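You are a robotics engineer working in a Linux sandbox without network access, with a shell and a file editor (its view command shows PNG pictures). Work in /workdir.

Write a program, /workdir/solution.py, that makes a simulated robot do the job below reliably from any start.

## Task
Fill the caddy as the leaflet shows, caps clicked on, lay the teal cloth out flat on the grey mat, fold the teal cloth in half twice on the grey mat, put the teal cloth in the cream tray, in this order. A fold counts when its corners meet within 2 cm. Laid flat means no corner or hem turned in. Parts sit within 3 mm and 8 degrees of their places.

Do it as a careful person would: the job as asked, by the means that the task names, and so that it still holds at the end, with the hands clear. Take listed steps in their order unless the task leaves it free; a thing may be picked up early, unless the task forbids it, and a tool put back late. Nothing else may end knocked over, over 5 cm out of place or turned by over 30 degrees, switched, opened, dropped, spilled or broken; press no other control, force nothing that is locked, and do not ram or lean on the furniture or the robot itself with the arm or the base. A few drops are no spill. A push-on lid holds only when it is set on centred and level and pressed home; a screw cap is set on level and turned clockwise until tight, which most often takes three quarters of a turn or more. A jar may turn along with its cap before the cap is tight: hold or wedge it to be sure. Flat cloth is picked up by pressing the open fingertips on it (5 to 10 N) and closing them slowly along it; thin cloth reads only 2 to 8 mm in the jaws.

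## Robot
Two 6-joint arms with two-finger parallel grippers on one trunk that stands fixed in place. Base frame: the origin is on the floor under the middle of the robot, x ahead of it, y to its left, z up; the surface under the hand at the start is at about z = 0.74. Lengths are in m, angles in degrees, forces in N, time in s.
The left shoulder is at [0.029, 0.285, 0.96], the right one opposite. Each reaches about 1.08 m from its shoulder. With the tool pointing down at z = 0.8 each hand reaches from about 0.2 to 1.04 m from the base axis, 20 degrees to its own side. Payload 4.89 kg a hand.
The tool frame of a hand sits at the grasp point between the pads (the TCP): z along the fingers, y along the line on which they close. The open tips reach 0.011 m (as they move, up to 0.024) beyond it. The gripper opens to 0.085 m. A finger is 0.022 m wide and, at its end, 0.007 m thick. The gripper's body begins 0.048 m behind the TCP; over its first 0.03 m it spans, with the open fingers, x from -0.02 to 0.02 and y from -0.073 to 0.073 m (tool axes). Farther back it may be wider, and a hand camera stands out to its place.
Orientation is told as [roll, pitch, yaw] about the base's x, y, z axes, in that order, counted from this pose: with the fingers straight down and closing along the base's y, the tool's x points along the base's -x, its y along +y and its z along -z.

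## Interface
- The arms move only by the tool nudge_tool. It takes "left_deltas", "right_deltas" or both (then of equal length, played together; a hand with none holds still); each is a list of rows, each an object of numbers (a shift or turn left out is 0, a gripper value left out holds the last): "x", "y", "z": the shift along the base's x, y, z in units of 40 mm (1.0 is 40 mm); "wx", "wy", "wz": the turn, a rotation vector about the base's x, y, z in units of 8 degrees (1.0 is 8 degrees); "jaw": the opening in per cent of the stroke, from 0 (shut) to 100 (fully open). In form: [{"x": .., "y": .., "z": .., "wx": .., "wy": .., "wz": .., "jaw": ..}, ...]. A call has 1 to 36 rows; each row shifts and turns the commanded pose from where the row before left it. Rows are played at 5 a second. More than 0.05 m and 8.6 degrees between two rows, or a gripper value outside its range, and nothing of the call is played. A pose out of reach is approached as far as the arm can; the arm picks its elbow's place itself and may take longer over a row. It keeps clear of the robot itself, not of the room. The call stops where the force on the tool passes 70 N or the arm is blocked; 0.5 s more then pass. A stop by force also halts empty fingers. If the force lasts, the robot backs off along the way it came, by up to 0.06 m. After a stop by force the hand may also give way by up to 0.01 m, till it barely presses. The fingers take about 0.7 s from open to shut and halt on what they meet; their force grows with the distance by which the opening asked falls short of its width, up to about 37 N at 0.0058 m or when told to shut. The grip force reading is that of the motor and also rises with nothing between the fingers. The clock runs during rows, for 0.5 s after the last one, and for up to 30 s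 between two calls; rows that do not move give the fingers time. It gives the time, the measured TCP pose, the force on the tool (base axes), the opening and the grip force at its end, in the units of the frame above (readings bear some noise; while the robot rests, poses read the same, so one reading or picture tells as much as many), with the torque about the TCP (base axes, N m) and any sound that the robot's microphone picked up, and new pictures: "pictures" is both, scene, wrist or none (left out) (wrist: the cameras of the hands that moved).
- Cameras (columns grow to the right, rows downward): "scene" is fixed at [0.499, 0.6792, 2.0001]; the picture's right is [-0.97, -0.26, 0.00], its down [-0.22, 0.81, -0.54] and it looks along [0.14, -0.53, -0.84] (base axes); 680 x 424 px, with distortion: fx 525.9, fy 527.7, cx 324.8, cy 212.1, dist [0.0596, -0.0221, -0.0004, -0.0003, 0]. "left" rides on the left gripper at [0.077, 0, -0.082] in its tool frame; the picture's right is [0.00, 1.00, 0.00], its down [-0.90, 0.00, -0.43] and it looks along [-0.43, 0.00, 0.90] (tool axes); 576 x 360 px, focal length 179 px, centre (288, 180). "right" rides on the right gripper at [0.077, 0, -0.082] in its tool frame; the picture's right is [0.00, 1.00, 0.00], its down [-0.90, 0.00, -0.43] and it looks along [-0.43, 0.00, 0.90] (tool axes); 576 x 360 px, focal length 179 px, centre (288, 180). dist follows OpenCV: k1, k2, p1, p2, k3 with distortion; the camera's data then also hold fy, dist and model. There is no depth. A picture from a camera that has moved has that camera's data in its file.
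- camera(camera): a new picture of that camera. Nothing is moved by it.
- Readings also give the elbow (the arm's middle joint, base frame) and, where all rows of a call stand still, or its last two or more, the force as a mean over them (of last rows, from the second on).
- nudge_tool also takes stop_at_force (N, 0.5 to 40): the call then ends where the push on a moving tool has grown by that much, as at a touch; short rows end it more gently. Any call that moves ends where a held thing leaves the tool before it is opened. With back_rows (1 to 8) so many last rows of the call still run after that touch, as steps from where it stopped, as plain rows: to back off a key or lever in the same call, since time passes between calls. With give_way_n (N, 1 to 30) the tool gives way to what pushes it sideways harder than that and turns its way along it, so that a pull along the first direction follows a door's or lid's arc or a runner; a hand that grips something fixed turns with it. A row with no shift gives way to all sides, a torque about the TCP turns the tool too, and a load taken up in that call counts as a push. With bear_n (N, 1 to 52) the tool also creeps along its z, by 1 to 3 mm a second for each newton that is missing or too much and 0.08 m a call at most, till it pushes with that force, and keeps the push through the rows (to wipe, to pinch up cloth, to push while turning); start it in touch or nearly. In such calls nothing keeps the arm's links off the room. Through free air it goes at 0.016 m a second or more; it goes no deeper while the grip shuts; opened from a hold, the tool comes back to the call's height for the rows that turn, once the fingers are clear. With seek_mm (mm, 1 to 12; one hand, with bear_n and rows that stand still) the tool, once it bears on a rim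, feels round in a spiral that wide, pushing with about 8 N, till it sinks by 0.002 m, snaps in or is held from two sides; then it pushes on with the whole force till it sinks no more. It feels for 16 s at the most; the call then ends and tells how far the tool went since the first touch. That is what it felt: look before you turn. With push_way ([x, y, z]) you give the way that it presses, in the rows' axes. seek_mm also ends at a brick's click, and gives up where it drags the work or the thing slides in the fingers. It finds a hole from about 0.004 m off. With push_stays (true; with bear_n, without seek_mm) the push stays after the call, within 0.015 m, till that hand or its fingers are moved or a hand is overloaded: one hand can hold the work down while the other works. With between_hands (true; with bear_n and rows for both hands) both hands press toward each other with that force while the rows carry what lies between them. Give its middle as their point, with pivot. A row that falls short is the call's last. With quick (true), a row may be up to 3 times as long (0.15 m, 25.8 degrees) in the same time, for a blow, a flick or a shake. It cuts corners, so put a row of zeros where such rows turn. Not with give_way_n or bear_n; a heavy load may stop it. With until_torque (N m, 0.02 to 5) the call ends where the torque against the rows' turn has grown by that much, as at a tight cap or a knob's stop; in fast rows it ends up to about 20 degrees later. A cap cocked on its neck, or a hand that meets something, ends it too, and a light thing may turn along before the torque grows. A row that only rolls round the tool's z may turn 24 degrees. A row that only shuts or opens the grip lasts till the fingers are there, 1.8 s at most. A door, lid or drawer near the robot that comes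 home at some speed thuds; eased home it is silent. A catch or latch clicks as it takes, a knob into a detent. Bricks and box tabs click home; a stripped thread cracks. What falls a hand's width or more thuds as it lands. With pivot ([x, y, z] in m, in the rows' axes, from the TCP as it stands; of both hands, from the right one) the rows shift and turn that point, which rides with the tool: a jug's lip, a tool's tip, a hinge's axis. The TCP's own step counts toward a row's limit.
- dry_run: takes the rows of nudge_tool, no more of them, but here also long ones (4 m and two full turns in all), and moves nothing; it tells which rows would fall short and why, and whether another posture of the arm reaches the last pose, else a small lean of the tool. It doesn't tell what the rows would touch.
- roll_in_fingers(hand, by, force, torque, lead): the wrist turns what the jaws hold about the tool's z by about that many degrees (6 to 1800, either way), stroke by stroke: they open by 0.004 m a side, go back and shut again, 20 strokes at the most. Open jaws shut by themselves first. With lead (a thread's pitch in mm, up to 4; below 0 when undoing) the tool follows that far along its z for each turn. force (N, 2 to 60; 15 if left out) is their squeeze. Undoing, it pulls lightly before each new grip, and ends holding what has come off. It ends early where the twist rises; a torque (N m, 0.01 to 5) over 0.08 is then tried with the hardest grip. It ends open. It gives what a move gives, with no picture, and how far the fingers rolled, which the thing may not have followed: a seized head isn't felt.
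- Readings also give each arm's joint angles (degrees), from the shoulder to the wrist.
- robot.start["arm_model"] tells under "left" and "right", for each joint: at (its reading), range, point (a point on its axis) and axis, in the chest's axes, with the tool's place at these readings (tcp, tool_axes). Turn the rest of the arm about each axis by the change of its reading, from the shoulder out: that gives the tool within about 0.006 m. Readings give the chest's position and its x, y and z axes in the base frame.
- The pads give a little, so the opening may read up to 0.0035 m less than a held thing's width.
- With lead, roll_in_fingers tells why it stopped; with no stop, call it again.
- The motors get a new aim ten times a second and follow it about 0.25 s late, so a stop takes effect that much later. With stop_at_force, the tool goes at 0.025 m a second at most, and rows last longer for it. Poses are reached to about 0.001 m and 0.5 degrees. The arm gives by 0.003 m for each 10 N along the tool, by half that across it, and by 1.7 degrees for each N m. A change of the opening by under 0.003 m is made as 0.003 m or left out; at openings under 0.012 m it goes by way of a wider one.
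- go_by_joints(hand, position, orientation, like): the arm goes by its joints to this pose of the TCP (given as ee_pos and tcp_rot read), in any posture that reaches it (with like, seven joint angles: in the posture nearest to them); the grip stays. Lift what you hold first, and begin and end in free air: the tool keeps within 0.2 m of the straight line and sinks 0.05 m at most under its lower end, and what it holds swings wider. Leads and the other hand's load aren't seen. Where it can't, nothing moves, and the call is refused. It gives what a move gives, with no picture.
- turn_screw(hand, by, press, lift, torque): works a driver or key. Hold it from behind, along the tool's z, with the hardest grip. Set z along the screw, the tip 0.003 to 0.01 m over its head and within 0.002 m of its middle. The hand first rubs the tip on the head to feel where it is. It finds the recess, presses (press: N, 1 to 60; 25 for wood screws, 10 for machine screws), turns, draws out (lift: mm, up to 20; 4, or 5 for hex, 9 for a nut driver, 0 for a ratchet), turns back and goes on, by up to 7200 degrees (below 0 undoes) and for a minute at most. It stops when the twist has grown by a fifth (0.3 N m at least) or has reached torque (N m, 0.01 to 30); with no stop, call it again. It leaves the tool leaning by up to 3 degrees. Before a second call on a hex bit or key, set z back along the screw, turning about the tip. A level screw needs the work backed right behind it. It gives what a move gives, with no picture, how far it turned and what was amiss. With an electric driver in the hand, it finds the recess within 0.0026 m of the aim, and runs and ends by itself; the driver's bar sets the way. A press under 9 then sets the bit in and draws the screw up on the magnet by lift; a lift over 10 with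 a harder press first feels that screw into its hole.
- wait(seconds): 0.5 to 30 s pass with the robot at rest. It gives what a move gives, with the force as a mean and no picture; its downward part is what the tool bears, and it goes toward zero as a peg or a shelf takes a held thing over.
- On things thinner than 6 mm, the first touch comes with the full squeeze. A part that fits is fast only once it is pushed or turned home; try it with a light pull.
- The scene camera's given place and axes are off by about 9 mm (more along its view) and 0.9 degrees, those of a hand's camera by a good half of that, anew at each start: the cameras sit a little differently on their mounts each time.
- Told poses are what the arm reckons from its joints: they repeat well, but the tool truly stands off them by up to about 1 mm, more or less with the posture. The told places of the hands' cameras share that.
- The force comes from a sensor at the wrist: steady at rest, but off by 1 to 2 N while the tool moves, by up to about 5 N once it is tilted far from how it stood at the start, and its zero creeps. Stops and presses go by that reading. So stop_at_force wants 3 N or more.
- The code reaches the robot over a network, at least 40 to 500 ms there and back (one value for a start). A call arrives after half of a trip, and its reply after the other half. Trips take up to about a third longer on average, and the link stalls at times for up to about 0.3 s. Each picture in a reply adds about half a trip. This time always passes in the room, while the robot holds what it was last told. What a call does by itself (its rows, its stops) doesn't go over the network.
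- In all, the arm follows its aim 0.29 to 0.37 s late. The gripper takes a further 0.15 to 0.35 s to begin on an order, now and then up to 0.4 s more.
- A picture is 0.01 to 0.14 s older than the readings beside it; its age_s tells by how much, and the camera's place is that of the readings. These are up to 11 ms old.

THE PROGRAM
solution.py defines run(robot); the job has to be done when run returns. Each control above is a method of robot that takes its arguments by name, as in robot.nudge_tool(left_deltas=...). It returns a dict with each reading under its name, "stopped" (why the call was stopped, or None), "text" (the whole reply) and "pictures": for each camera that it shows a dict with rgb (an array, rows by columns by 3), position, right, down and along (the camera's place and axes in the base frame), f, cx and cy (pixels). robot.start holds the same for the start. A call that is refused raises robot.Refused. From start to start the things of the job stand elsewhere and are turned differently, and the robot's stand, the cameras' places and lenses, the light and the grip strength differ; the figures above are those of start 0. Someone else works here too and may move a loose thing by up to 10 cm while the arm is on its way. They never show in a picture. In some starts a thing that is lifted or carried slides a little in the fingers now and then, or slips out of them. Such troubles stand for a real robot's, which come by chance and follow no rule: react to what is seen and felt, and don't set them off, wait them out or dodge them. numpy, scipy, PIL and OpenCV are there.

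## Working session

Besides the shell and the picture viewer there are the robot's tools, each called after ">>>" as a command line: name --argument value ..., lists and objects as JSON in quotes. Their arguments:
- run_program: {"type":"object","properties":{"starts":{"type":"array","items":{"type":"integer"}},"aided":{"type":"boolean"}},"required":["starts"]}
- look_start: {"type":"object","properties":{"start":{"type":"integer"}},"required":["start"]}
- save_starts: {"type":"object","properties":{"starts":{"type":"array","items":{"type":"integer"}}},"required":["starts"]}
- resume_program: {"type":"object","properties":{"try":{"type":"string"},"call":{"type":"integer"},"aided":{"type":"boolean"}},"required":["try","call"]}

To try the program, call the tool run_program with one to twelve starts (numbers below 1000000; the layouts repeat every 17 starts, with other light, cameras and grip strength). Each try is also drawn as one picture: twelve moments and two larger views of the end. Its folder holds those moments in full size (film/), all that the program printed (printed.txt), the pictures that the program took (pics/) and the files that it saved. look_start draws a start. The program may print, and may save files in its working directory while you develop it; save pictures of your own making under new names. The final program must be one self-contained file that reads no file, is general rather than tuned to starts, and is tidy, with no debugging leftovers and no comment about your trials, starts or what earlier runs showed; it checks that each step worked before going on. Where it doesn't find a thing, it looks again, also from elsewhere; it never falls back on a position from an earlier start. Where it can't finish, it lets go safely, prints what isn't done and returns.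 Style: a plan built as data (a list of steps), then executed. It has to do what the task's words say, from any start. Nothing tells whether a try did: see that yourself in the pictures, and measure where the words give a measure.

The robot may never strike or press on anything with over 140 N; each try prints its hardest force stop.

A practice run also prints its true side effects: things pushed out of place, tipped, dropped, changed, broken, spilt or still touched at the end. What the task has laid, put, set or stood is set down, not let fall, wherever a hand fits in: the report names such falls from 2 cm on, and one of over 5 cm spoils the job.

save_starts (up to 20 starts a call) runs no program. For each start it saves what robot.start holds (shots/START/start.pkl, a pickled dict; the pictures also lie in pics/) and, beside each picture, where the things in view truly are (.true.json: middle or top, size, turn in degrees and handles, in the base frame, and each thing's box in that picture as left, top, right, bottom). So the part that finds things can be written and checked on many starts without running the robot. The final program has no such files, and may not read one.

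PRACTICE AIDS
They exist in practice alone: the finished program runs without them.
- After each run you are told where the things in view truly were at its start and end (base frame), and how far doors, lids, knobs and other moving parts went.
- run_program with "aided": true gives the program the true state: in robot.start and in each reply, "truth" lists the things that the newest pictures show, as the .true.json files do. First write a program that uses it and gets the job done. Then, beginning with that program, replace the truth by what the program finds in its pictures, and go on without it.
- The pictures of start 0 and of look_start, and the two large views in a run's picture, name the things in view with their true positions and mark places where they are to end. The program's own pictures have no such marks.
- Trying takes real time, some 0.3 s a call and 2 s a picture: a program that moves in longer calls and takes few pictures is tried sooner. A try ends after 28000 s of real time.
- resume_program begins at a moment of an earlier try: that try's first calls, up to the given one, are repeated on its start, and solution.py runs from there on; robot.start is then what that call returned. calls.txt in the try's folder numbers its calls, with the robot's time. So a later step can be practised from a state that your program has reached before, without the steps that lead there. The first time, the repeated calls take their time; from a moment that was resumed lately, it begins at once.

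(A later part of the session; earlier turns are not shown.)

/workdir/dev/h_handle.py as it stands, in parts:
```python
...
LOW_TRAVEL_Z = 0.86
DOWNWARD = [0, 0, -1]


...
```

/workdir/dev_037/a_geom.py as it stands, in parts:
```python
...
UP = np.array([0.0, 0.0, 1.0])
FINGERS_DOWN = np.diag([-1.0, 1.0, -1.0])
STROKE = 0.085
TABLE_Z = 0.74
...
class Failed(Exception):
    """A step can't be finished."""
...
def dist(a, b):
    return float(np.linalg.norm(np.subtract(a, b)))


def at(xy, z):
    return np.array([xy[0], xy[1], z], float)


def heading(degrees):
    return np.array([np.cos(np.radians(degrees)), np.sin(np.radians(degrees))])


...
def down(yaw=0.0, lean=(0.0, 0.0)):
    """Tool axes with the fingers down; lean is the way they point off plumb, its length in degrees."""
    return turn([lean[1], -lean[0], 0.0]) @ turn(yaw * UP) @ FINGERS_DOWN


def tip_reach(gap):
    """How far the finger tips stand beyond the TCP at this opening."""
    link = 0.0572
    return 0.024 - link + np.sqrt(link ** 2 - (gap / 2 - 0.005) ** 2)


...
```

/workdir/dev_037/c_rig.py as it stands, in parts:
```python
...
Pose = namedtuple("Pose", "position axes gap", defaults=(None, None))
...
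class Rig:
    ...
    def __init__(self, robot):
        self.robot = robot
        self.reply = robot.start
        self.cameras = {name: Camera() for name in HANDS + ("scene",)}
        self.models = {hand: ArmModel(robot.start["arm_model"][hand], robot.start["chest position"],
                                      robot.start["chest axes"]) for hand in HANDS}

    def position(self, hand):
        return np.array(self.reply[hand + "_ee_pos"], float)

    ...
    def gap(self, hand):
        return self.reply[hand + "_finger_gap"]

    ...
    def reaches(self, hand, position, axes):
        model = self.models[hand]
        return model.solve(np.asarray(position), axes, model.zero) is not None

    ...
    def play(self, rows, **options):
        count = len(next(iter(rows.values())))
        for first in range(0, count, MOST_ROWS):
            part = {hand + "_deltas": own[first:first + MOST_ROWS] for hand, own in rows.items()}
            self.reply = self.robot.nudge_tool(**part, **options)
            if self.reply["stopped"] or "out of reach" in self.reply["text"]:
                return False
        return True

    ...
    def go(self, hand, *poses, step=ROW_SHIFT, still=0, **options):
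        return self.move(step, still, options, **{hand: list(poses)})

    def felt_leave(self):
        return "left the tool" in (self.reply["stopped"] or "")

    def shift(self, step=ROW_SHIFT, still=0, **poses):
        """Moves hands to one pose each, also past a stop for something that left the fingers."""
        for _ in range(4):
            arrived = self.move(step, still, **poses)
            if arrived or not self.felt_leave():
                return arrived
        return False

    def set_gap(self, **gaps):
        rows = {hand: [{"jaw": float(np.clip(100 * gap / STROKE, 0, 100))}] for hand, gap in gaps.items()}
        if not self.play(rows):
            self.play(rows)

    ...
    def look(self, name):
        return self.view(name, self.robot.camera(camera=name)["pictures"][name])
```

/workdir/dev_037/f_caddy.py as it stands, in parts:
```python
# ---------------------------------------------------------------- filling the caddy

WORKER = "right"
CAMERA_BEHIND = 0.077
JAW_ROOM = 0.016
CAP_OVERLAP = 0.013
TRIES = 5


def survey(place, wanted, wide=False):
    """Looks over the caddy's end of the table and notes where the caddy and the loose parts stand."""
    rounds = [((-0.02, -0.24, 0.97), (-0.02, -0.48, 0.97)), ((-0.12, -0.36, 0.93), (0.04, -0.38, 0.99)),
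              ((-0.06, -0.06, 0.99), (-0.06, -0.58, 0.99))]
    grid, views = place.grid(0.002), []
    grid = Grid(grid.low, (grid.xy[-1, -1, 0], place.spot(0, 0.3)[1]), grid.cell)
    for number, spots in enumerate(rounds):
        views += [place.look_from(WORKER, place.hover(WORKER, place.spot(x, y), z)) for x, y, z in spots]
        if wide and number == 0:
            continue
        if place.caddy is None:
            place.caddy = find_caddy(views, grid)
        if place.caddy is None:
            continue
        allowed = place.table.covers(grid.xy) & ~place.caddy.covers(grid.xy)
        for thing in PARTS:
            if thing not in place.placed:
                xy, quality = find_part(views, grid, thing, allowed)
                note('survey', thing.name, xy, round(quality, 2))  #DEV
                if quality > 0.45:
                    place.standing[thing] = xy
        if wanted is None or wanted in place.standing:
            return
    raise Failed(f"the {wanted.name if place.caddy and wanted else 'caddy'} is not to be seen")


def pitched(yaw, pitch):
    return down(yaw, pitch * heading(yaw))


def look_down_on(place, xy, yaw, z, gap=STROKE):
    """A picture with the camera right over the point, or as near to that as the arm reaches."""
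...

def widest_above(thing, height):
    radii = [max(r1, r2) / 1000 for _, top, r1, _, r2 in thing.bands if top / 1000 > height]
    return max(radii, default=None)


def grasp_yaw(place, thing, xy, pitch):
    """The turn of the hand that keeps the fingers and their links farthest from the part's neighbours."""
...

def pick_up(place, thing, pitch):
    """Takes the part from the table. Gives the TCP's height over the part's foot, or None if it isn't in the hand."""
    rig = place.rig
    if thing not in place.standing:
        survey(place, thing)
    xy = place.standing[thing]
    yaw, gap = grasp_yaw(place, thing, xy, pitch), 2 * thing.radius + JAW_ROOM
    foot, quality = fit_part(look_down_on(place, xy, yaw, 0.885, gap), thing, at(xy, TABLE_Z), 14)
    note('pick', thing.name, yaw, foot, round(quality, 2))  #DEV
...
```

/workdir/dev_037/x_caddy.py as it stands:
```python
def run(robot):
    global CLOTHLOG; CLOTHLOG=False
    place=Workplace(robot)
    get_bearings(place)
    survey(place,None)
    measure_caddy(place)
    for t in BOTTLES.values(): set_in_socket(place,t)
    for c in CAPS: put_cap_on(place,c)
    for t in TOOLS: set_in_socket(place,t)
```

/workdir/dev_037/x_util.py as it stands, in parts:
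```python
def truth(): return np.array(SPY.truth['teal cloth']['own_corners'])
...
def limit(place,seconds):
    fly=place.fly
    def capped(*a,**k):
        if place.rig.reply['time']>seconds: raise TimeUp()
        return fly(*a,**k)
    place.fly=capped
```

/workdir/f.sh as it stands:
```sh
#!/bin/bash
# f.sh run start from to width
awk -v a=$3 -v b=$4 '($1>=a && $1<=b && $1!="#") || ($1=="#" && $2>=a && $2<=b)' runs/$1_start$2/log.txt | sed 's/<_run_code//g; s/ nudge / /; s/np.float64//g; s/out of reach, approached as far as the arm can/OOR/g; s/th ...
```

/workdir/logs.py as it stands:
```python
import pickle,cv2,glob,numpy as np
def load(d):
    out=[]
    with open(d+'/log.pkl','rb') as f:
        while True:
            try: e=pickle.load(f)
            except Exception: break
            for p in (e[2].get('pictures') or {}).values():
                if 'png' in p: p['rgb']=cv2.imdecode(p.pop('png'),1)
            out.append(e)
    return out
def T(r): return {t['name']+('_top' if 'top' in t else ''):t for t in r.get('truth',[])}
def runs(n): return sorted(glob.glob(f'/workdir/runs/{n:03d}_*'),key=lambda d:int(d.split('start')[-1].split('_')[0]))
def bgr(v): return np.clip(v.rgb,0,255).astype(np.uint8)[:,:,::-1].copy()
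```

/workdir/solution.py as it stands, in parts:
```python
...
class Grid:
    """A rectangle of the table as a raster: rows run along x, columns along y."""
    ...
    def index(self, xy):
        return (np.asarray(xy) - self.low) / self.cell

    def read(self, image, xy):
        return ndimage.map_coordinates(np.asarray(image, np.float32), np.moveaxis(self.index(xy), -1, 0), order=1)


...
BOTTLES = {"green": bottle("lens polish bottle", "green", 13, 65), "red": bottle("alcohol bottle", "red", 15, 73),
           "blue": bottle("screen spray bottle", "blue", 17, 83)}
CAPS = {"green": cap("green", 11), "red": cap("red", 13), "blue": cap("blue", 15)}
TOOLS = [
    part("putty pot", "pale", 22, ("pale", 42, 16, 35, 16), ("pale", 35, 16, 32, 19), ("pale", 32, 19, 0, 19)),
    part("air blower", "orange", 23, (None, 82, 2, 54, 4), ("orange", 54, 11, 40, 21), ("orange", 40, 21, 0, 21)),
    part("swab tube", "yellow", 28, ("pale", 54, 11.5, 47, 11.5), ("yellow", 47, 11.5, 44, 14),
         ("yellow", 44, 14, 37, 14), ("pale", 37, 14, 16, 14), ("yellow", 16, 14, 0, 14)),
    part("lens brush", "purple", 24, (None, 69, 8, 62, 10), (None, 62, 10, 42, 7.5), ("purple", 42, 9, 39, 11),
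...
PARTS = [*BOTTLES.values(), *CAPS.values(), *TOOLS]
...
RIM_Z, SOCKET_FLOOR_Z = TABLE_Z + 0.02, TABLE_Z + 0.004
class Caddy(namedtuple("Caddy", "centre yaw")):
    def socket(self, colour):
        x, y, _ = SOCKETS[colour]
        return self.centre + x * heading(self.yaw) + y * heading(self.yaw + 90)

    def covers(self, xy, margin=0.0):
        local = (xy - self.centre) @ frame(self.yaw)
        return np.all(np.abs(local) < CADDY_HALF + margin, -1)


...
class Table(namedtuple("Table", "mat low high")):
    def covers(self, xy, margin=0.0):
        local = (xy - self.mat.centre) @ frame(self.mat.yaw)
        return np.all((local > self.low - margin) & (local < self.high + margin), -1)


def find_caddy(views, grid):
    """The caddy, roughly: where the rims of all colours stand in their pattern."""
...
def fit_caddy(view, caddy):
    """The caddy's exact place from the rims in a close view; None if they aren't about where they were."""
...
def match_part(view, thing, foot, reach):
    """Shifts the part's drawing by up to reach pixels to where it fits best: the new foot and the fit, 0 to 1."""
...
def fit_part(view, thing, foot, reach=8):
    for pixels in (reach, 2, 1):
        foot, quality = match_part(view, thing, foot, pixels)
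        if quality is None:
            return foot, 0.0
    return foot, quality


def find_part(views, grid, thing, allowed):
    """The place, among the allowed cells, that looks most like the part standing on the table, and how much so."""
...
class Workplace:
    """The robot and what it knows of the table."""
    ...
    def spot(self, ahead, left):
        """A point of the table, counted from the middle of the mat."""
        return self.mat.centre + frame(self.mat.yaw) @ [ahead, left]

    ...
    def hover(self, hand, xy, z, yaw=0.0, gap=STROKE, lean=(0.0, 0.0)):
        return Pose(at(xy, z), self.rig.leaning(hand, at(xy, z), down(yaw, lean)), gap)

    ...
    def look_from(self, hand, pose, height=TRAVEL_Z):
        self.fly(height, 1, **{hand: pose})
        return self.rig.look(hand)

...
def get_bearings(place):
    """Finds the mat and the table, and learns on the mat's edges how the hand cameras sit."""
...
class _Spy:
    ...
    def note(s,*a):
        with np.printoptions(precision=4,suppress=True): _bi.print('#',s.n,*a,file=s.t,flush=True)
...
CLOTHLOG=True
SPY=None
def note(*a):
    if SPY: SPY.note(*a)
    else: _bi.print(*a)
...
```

```bash
cd /workdir && grep -h -o -i -E "(sound|heard|thud|click)[^|]*" runs/*/log.txt | cut -c1-100 | sort | uniq -c | sort -rn | head; grep -h -o "stopped[^|]*" runs/*/log.txt | sed -E 's/[0-9.]+/N/g' | cut -c1-140 | sort | uniq -c | sort -rn | head -20; nproc
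```

```text
      6 heard: snap
      1 heard: thud
     62 stopped in row N (left hand): the held thing left the tool; the commanded pose is now the measured one
     58 stopped in row N (right hand): TOUCH
     46 stopped in row N (right hand): the held thing left the tool; the commanded pose is now the measured one
     26 stopped in row N (right hand): the force on the tool changed by as much as was asked; the commanded pose now lies on the row's line, as far 
     12 stopped in row N (left hand): the force on the tool changed by as much as was asked; the commanded pose now lies on the row's line, as far a
      5 stopped in row N (right hand): the force on the tool passed its limit at N N (the readings are from after the stop); the commanded pose is n
      3 stopped in row N (left hand): TOUCH
      2 stopped in row N (right hand): the arm was blocked (hand on the other arm); the commanded pose is now the measured one
      2 stopped in row N (left hand): the arm was blocked (arm near the other arm); the commanded pose is now the measured one
      1 stopped in row N (right hand): the force on the tool passed its limit at N N (the readings are from after the stop) (hand on the other arm);
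      1 stopped in row N (left hand): the force on the tool passed its limit at N N (the readings are from after the stop); the commanded pose is no
2
```

```bash
cd /workdir && ./f.sh 007 7 45 58 250; ./f.sh 007 7 94 100 250; cat > /tmp/q.py <<'E'
import logs,numpy as np
L=logs.load('runs/007_start7')
for i,(n,k,r) in enumerate(L):
    if 'snap' in r.get('text',''):
        print(i,[x for x in r.keys()]); print(r['text'][-300:]); break
for i in range(42,61):
    t=logs.T(L[i][2]).get('alcohol bottle')
    if t: print(i,t['centre'],t['tilt'],t['foot_top_z'], L[i-1][2].get('right_ee_pos'))
E
PYTHONPATH=. python3 /tmp/q.py; grep -h "thud" runs/*/log.txt | cut -c1-300; cat runs/007_start7/printed.txt | tail -5
```

```text
45 60.6 pick_up<set_in_socket  R [0.6652, -0.1794, 0.7982] [0.0, 0.1, 0.0] F[-0.5, 0.1, 0.2] g0.0465 0.1 
46 61.8 pick_up<set_in_socket  R [0.6652, -0.1794, 0.7985] [0.0, 0.1, 0.0] F[-0.5, -0.3, 0.2] g0.0465 0.1 
47 63.9 set_gap<pick_up  R [0.6647, -0.1801, 0.7986] [-0.1, 0.1, 0.0] F[-0.73, 0.02, 1.52] g0.0295 27.9 
48 65.1 pick_up<set_in_socket  R [0.6649, -0.1795, 0.8174] [0.0, 0.1, 0.0] F[-0.2, 0.0, -0.5] g0.0295 27.5 
49 66.4 pick_up<set_in_socket  R [0.6653, -0.18, 0.9242] [0.0, 0.1, 0.0] F[-0.5, 0.2, -0.4] g0.0295 27.3 
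50 68.6 set_in_socket  R [0.842, -0.2744, 0.9223] [-0.1, 0.1, 0.0] F[-0.8, 0.4, -0.4] g0.0295 27.5 
# 51 caddy Caddy(centre=array([ 0.8144, -0.2745]), yaw=(0.11280632034590511)) inhand (array([ 0.8448, -0.2737,  0.8642]), 0.8856405019760132) [ 0.8419 -0.2745  0.8642]
52 70.5 set_in_socket  R [0.8427, -0.2749, 0.8301] [0.0, 0.1, 0.0] F[-0.2, 0.2, -0.1] g0.0295 27.0 
53 71.6 set_in_socket  R [0.8429, -0.2747, 0.8262] [0.0, 0.1, 0.0] F[-0.7, 0.1, -0.1] g0.0295 27.7 
54 73.5 set_in_socket  R [0.8427, -0.2749, 0.8152] [0.0, 0.1, 0.0] F[0.0, 0.1, -0.3] g0.0295 27.1 stopped in row 6 (right hand): the force on the tool changed by as much as was asked; the commanded pose now lies on the row's line, as far along as t
# 54 seat [ 0.194  -0.0869 13.0809]
55 74.8 set_gap<let_go  R [0.8427, -0.2749, 0.8152] [0.0, 0.1, 0.0] F[-0.13, 0.08, 0.11] g0.0391 0.0 
56 76.4 let_go<set_in_socket  R [0.8425, -0.275, 0.8634] [0.0, 0.1, 0.0] F[0.0, -0.6, 0.0] g0.0391 0.2 
57 77.3 let_go<set_in_socket  R [0.8432, -0.2739, 0.8895] [-0.1, 0.0, 0.0] F[0.1, 0.4, -0.5] g0.0391 0.0 
58 79.1 look_from<look_down_on  R [0.8714, -0.2753, 0.8905] [-0.1, 0.0, 0.0] F[-0.5, 0.3, -0.1] g0.0853 0.0 
94 127.6 put_cap_on  R [0.843, -0.3348, 0.8277] [-0.1, -0.2, -0.2] F[-0.2, 0.1, 1.0] g0.022 34.2 stopped in row 11 (right hand): the force on the tool changed by as much as was asked; the commanded pose now lies on the row's line, as far along as 
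# 94 touch [ 0.6289 -0.2688  4.0156]
95 129.3 put_cap_on  R [0.8434, -0.3347, 0.8272] [-0.1, -0.4, -0.2] F[-0.41, -0.02, 7.91] g0.022 34.1 
# 95 press 10 [ 1.0289 -0.1688  3.5156]
96 131.1 put_cap_on  R [0.8432, -0.3348, 0.8263] [-0.1, -0.7, -0.2] F[-1.35, -0.1, 15.87] g0.022 33.8 heard: snap
# 96 press 18 [ 0.8289 -0.2688  2.6156]
97 132.8 put_cap_on  R [0.8444, -0.3347, 0.8218] [-0.2, -0.7, -0.1] F[-1.78, 0.24, 22.98] g0.0217 33.2 
# 97 press 28 [ 2.0289 -0.1688 -1.8844]
98 134.2 put_cap_on  R [0.844, -0.3347, 0.8219] [-0.2, -0.6, -0.1] F[0.5, 0.3, 10.7] g0.0217 33.4 
99 135.9 set_gap<let_go  R [0.8439, -0.3347, 0.8222] [-0.2, -0.6, -0.1] F[-0.3, 0.02, 0.49] g0.0316 0.2 
100 137.1 let_go<put_cap_on  R [0.8426, -0.3349, 0.8423] [-0.3, 0.1, -0.1] F[-0.4, 0.0, 0.1] g0.0316 0.0 
124 256.1 nudge shift<carry  L [0.5177, 0.1933, 0.7778] [-0.3, 0.2, -110.2] F[0.4, 0.4, -0.1] g0.0024 19.3 R [0.5177, -0.064, 0.7783] [-0.1, 0.0, 88.7] F[0.1, 0.7, -0.2] g0.002 2.7 heard: thud
  File "solution.py", line 922, in set_in_socket
    raise Failed(f"the {thing.name} can't be put in")
<run_path>.Failed: the air blower can't be put in

real 284Traceback (most recent call last):
  File "/tmp/q.py", line 1, in <module>
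    import logs,numpy as np
  File "/workdir/logs.py", line 1, in <module>
    import pickle,cv2,glob,numpy as np
ModuleNotFoundError: No module named 'cv2'
```

```bash
cd /workdir && cp -r dev dev_041 && python3 - <<'E'
import json,glob,numpy as np
P=[];
for s in range(57):
    T={}
    for f in glob.glob(f'shots/{s}/pics/*.true.json'):
        for t in json.load(open(f))['things']: T[t['name']+('_top' if 'top' in t else '')]=t
    if 'grey mat_top' not in T: continue
    m=np.array(T['grey mat_top']['top'][:2])
    for n,t in T.items():
        if any(k in n for k in('bottle','swab','blower','brush','pot')): P.append(np.array(t['centre'][:2])-m)
P=np.array(P); print(len(P),P.min(0),P.max(0))
H=np.histogram2d(P[:,0],P[:,1],[np.arange(-.24,.25,.04),np.arange(-.64,.1,.04)])[0]; print(H.astype(int))
import logs
L=logs.load('runs/007_start7')
for i,(n,k,r) in enumerate(L):
    if 'snap' in r.get('text',''):
        print(i,[x for x in r.keys()]); print(r['text'][-200:]); break
E
```

```text
570 [-0.215 -0.574] [ 0.124 -0.09 ]
[[ 0  0  0  0  0  0  0  3  6  3  4  4  6  3  0  0  0  0]
 [ 0  3  6  5 17 10  8 20 10 18 10  0  0  0  0  0  0  0]
 [ 0  0 13  0 13  6  6 17 16 17  6  0  0  0  0  0  0  0]
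 [ 0  0 24  4 15 10  8 17  7 20 10  0  0  0  0  0  0  0]
 [ 0  6  7  3 20  3  3 18  6 17 15  0  0  0  0  0  0  0]
 [ 0  0  4  6  3 10 22  3 14 11 10  0  0  0  0  0  0  0]
 [ 0  4  9  7  0  0  0  0  0  0  0  0  0  0  0  0  0  0]
 [ 0  7  7  4  0  0  0  0  0  0  0  0  0  0  0  0  0  0]
 [ 0  0  0  3  0  0  0  0  0  0  0  0  0  0  0  0  0  0]
 [ 0  0  3  0  0  0  0  0  0  0  0  0  0  0  0  0  0  0]
 [ 0  0  0  0  0  0  0  0  0  0  0  0  0  0  0  0  0  0]
 [ 0  0  0  0  0  0  0  0  0  0  0  0  0  0  0  0  0  0]]
96 ['stopped', 'text', 'time', 'left_ee_pos', 'left_tcp_rot', 'left_contact_force', 'left_mean force', 'left_moment', 'left_finger_gap', 'left_grasp_force', 'left_joint angles', 'left_elbow', 'right_ee_pos', 'right_tcp_rot', 'right_contact_force', 'right_mean force', 'right_moment', 'right_finger_gap', 'right_grasp_force', 'right_joint angles', 'right_elbow', "right joints allow a turn about the tool's z of", 'chest position', 'chest axes', 'heard', 'truth', 'pictures']
81]
right joints allow a turn about the tool's z of: [170.0, -170.0]
chest position: [-0.0004, 0.0003, 0.9599]
chest axes: [[1.0, 0.0, 0.0005], [0.0, 1.0, -0.0002], [-0.0005, 0.0002, 1.0]]
heard: snap
```

```bash
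cd /workdir && python3 - <<'E'
import re
s=open('dev/c_rig.py').read()
s=s.replace("""        self.reply = robot.start
""","""        self.reply = robot.start
        self.snaps = 0
""")
s=s.replace("""            self.reply = self.robot.nudge_tool(**part, **options)
""","""            self.reply = self.robot.nudge_tool(**part, **options)
            self.snaps += any(sound in str(self.reply.get("heard")) for sound in ("snap", "click"))
""")
open('dev/c_rig.py','w').write(s)

s=open('dev/f_caddy.py').read()
a=s.index('def widest_above'); b=s.index('def pick_up')
keepers=s[a:b]
new='''# ---------------------------------------------------------------- filling the caddy

WORKER = "right"
CAMERA_BEHIND = 0.077
JAW_ROOM = 0.016
SQUEEZE = 0.012
CAP_OVERLAP = 0.013
LOOK_Z, CARRY_Z = 0.885, 0.865
TRIES = 6
# Rounds of places to look from: ahead and left of the middle of the mat, and height.
VANTAGES = (((-0.09, -0.2, 0.96), (-0.09, -0.37, 0.96), (-0.09, -0.53, 0.96), (0.04, -0.42, 0.97)),
            ((0.02, -0.2, 0.95), (-0.1, -0.05, 0.95), (-0.14, -0.29, 0.92), (-0.14, -0.46, 0.92), (0.03, -0.56, 0.95)),
            ((0.0, -0.33, 0.92), (0.08, -0.08, 0.98), (-0.06, 0.08, 0.98)))


def survey(place, wanted=None, rounds=1, gap=STROKE):
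    """Notes where the caddy and the loose parts stand; looks from more places till it has seen the wanted one."""
    grid, views = place.grid(0.002), []
    grid = Grid(grid.low, (grid.xy[-1, -1, 0], place.spot(0, 0.2)[1]), grid.cell)
    for number, spots in enumerate(VANTAGES, 1):
        views += [place.look_from(WORKER, place.hover(WORKER, place.spot(x, y), z, gap=gap)) for x, y, z in spots]
        if number < rounds:
            continue
        place.caddy = place.caddy or find_caddy(views, grid)
        if place.caddy is None:
            continue
        allowed, place.standing = place.table.covers(grid.xy) & ~place.caddy.covers(grid.xy), {}
        for thing in PARTS:
            if thing not in place.placed:
                xy, quality = find_part(views, grid, thing, allowed)
                note('survey', thing.name, xy, round(quality, 2), off(thing, xy))  #DEV
                if quality > 0.45:
                    place.standing[thing] = xy
        if wanted is None or wanted in place.standing:
            return
    raise Failed(f"the {wanted.name if place.caddy and wanted else 'caddy'} is not to be seen")


def pitched(yaw, pitch):
    return down(yaw, pitch * heading(yaw))


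def look_down_on(place, xy, yaw=0.0, gap=STROKE, z=LOOK_Z):
    """A picture with the camera right over the point, or as near to that as the arm reaches."""
    for offset in (CAMERA_BEHIND, 0.05, 0.02):
        pose = Pose(at(xy + offset * heading(yaw), z), down(yaw), gap)
        if place.rig.reaches(WORKER, pose.position, pose.axes):
            return place.look_from(WORKER, pose, z)
    return place.look_from(WORKER, place.hover(WORKER, xy, z, yaw, gap), z)


def measure_caddy(place, gap=STROKE, z=LOOK_Z):
    """Takes the caddy's exact place from a close view, and gives that view."""
    for tried in range(4):
        if place.caddy is None:
            survey(place, None, min(1 + tried // 2, len(VANTAGES)), gap)
        view = look_down_on(place, place.caddy.centre - [0.02 + 0.01 * tried, 0.0], gap=gap, z=z)
        place.caddy = fit_caddy(view, place.caddy)
        if place.caddy:
            return view
    raise Failed("the caddy's sockets can't be made out")


'''+keepers+'''def locate(place, thing, pitch):
    """The foot of a loose part, from a close view, and the yaw at which to take it."""
    for rounds in (1, 1, 2, 2, 3):
        if thing not in place.standing:
            survey(place, thing, rounds)
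        xy = place.standing[thing]
        yaw = grasp_yaw(place, thing, xy, pitch)
        view = look_down_on(place, xy, yaw, 2 * thing.radius + JAW_ROOM)
        foot, quality = fit_part(view, thing, at(xy, TABLE_Z), 14)
        note('pick', thing.name, yaw, foot, round(quality, 2), off(thing, foot), 'others', [round(match_part(view, o, at(p, TABLE_Z), 3)[1] or -1, 2) for o, p in place.standing.items() if o != thing])  #DEV
        if quality > 0.62:
            place.standing[thing] = foot[:2]
            return foot, grasp_yaw(place, thing, foot[:2], pitch)
        del place.standing[thing]
    raise Failed(f"the {thing.name} doesn't stand where it can be taken")


def holds(place, thing):
    return 0.0015 - SQUEEZE < place.rig.gap(WORKER) - 2 * thing.radius < 0.003


def lower(place, position, short):
    """Lowers the hand toward a point till it is held up, and on past a mere brush. Gives the height that is left."""
    rig = place.rig
    for _ in range(4):
        before = rig.position(WORKER)[2]
        rig.go(WORKER, Pose(position), step=0.004, stop_at_force=5)
        left = rig.position(WORKER)[2] - position[2]
        if left < short or before - rig.position(WORKER)[2] < 0.001:
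            break
    return left


def let_go(place, thing):
    rig = place.rig
    rig.set_gap(**{WORKER: 2 * thing.radius + 0.009})
    here = rig.position(WORKER)
    rig.shift(0.015, **{WORKER: Pose(here + (thing.height - thing.grip + 0.01) * UP)})
    rig.shift(**{WORKER: Pose(at(here, LOOK_Z))})


class Hold:
    """A part in the hand: where its foot is in the tool's axes, and where it was taken from."""

    def __init__(self, place, thing, pitch, foot):
        self.rig, self.thing, self.pitch, self.origin = place.rig, thing, pitch, foot[:2]
        self.yaw = self.rig.yaw(WORKER)
        self.offset = self.rig.axes(WORKER).T @ (foot - self.rig.position(WORKER))

    def pose(self, xy, z, yaw):
        """The hand's pose that has the part upright with its foot there."""
        axes = pitched(yaw, self.pitch)
        return Pose(at(xy, z) - axes @ self.offset, axes)

    def seen(self, view):
        """By how much the part looks to be off its place in the hand, in the tool's axes, and how well it fits there."""
        foot = self.rig.position(WORKER) + self.rig.axes(WORKER) @ self.offset
        found, quality = fit_part(view, self.thing, foot, 12)
        return self.rig.axes(WORKER).T @ (found - foot), quality


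def pick_up(place, thing, pitch):
    """Takes the part from the table and lifts it over the others. Gives the hold, or None if the hand is empty."""
    rig = place.rig
    foot, yaw = locate(place, thing, pitch)
    axes, slant = pitched(yaw, pitch), np.radians(pitch)
    tips = foot + at(0.006 * np.tan(slant) * heading(yaw), thing.grip + 0.011 * np.sin(slant))
    grasp = tips - tip_reach(2 * thing.radius) * axes[:, 2]
    rig.go(WORKER, Pose(at(grasp, LOOK_Z), axes), Pose(grasp + (thing.height - thing.grip + 0.012) * UP), still=1)
    seen, quality = fit_part(rig.look(WORKER), thing, foot, 6)
    note('hover', (seen - foot) * 1000, round(quality, 2))  #DEV
    if quality < 0.5 or dist(seen, foot) > 0.005 or lower(place, grasp, 0.002) > 0.002:
        rig.go(WORKER, Pose(at(rig.position(WORKER), LOOK_Z)))
        return None
    rig.go(WORKER, Pose(grasp, axes), still=1)
    hold = Hold(place, thing, pitch, foot)
    rig.set_gap(**{WORKER: 2 * thing.radius - SQUEEZE})
    del place.standing[thing]
    if holds(place, thing) and rig.go(WORKER, Pose(grasp + 0.02 * UP), step=0.01, still=1):
        note('held', rig.gap(WORKER), rig.reply['right_grasp_force'], *hold.seen(rig.look(WORKER)), inhand(rig, thing))  #DEV
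        if rig.go(WORKER, hold.pose(foot, CARRY_Z, yaw)) and holds(place, thing):
            return hold
    let_go(place, thing)
    return None


def pitch_for(place, thing):
    """How far the fingers must point forward for the arm to reach the part's place in the caddy."""
    xy = place.caddy.socket(thing.socket)
    for pitch in range(0, 45, 5):
        if place.rig.reaches(WORKER, at(xy + [0.004, 0], CARRY_Z + 0.025 + thing.grip), pitched(place.caddy.yaw, pitch)):
            break
    return pitch


def put_back(place, hold):
    rig = place.rig
    rig.shift(0.02, **{WORKER: Pose(at(rig.position(WORKER), hold.pose(hold.origin, CARRY_Z, hold.yaw).position[2]))})
    rig.go(WORKER, hold.pose(hold.origin, CARRY_Z, hold.yaw), hold.pose(hold.origin, TABLE_Z + 0.03, hold.yaw), still=1)
    lower(place, hold.pose(hold.origin, TABLE_Z - 0.004, hold.yaw).position, 0.008)
    let_go(place, hold.thing)
    place.standing[hold.thing] = hold.origin


def bring_over(place, hold, beside):
    """Carries the part over its socket, or that far beside the socket's middle. Gives that point; None if it fell."""
    rig, thing = place.rig, hold.thing
    for _ in range(3):
        xy = place.caddy.socket(thing.socket) + beside
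        if not rig.go(WORKER, hold.pose(xy, CARRY_Z, place.caddy.yaw), still=1) and rig.felt_leave() or not holds(place, thing):
            return None
        view = rig.look(WORKER)
        caddy = fit_caddy(view, place.caddy)
        note('over', caddy and (caddy.centre - place.caddy.centre) * 1000, *hold.seen(view), inhand(rig, thing))  #DEV
        if caddy and dist(caddy.socket(thing.socket), place.caddy.socket(thing.socket)) < 0.002:
            break
        measure_caddy(place, None, rig.position(WORKER)[2])
    return place.caddy.socket(thing.socket) + beside


def approach(place, hold, xy, z):
    """Brings the part's foot just over the height z, in two steps, of which the second takes out what the first missed."""
    for clear in (0.012, 0.007):
        place.rig.go(WORKER, hold.pose(xy, z + clear, place.caddy.yaw), still=1)


def sits(place, view, thing, z):
    """Whether the view shows the part in its socket, with its foot at this height."""
    xy = place.caddy.socket(thing.socket)
    foot, quality = fit_part(view, thing, at(xy, z), 4)
    note('sits', thing.name, (foot[:2] - xy) * 1000, round(quality, 2), true_of(thing))  #DEV
    return quality > 0.55 and dist(foot[:2], xy) < 0.0045


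def set_in_socket(place, thing):
    rig = place.rig
    for _ in range(TRIES):
        hold = pick_up(place, thing, pitch_for(place, thing))
        xy = bring_over(place, hold, 0.0) if hold else None
        if xy is None:
            continue
        approach(place, hold, xy, RIM_Z)
        floor = hold.pose(xy, SOCKET_FLOOR_Z, place.caddy.yaw).position
        if lower(place, floor - 0.004 * UP, 0.008) > 0.013:
            note('SNAG', (rig.position(WORKER) - floor) * 1000)  #DEV
            rig.play({WORKER: [{}] * 3}, bear_n=8, seek_mm=4, push_way=DOWNWARD)
        note('seat', (rig.position(WORKER) - floor) * 1000)  #DEV
        if rig.position(WORKER)[2] > floor[2] + 0.009:
            put_back(place, hold)
            measure_caddy(place)
            continue
        let_go(place, thing)
        if sits(place, measure_caddy(place), thing, SOCKET_FLOOR_Z):
            place.placed[thing] = SOCKET_FLOOR_Z
            return
    raise Failed(f"the {thing.name} can't be put in")


def put_cap_on(place, colour):
    rig, thing, host = place.rig, CAPS[colour], BOTTLES[colour]
    seat = SOCKET_FLOOR_Z + host.height - CAP_OVERLAP
    for _ in range(TRIES):
        view = look_down_on(place, place.caddy.socket(colour))
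        neck, quality = fit_part(view, host, at(place.caddy.socket(colour), SOCKET_FLOOR_Z), 4)
        beside = neck[:2] - place.caddy.socket(colour)
        note('neck', beside * 1000, round(quality, 2), off(host, neck))  #DEV
        if quality < 0.55 or np.linalg.norm(beside) > 0.003:
            measure_caddy(place)
            continue
        hold = pick_up(place, thing, pitch_for(place, host))
        xy = bring_over(place, hold, beside) if hold else None
        if xy is None:
            continue
        approach(place, hold, xy, seat + CAP_OVERLAP)
        home, snaps = hold.pose(xy, seat, place.caddy.yaw).position, rig.snaps
        if lower(place, home - 0.004 * UP, 0.01) > 0.012:
            note('SNAG', (rig.position(WORKER) - home) * 1000)  #DEV
            rig.play({WORKER: [{}] * 3}, bear_n=8, seek_mm=3, push_way=DOWNWARD)
        note('touch', (rig.position(WORKER) - home) * 1000)  #DEV
        for force in (18, 26, 36):
            if rig.snaps == snaps and rig.position(WORKER)[2] < home[2] + 0.008:
                rig.play({WORKER: [{}] * 8}, bear_n=force, push_way=DOWNWARD)
                note('press', force, (rig.position(WORKER) - home) * 1000, rig.snaps - snaps)  #DEV
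        if rig.snaps == snaps:
            put_back(place, hold)
            continue
        rig.go(WORKER, Pose(rig.position(WORKER) + 0.003 * UP), step=0.003)
        let_go(place, thing)
        if sits(place, measure_caddy(place), thing, seat):
            place.placed[thing] = seat
            return
    raise Failed(f"the {thing.name} can't be clicked on")


'''
open('dev/f_caddy.py','w').write(new)
s=open('dev/h_handle.py').read().replace("DOWNWARD = [0, 0, -1]\n","")
open('dev/h_handle.py','w').write(s)
s=open('dev/a_geom.py').read().replace("FINGERS_DOWN =","DOWNWARD = [0, 0, -1]\nFINGERS_DOWN =")
open('dev/a_geom.py','w').write(s)
open('dev/x_util.py','a').write('''
def true_thing(thing):
    n={'putty pot':'cleaning putty pot'}.get(thing.name,thing.name.replace(' cap',' bottle cap'))
    return SPY.truth.get(n)
def off(thing,xy):
    t=true_thing(thing)
    return None if t is None or xy is None else np.round((np.array(xy[:2])-t['centre'][:2])*1000,1)
def true_of(thing):
    t=true_thing(thing); return t and (t['centre'],t['tilt'],t['foot_top_z'][0])
def inhand(rig,thing):
    t=true_thing(thing); return t and (np.round(rig.axes(WORKER).T@(np.array(t['centre'])-rig.position(WORKER))*1000,1),t['tilt'])
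''')
open('dev/x_caddy.py','w').write('''def run(robot):
    global CLOTHLOG; CLOTHLOG=False
    place=Workplace(robot)
    get_bearings(place); limit(place,620)
    measure_caddy(place)
    for f,t in [(set_in_socket,t) for t in BOTTLES.values()]+[(put_cap_on,c) for c in CAPS]+[(set_in_socket,t) for t in TOOLS]:
        try: f(place,t)
        except Failed as e: note('FAILED',e); print(e)
    note('DONE',place.rig.reply['time'])
''')
E
./mk.sh dev/x_util.py dev/x_caddy.py; python3 -m pyflakes solution.py 2>&1 | head
```

```text
python3.13: No module named pyflakes
```

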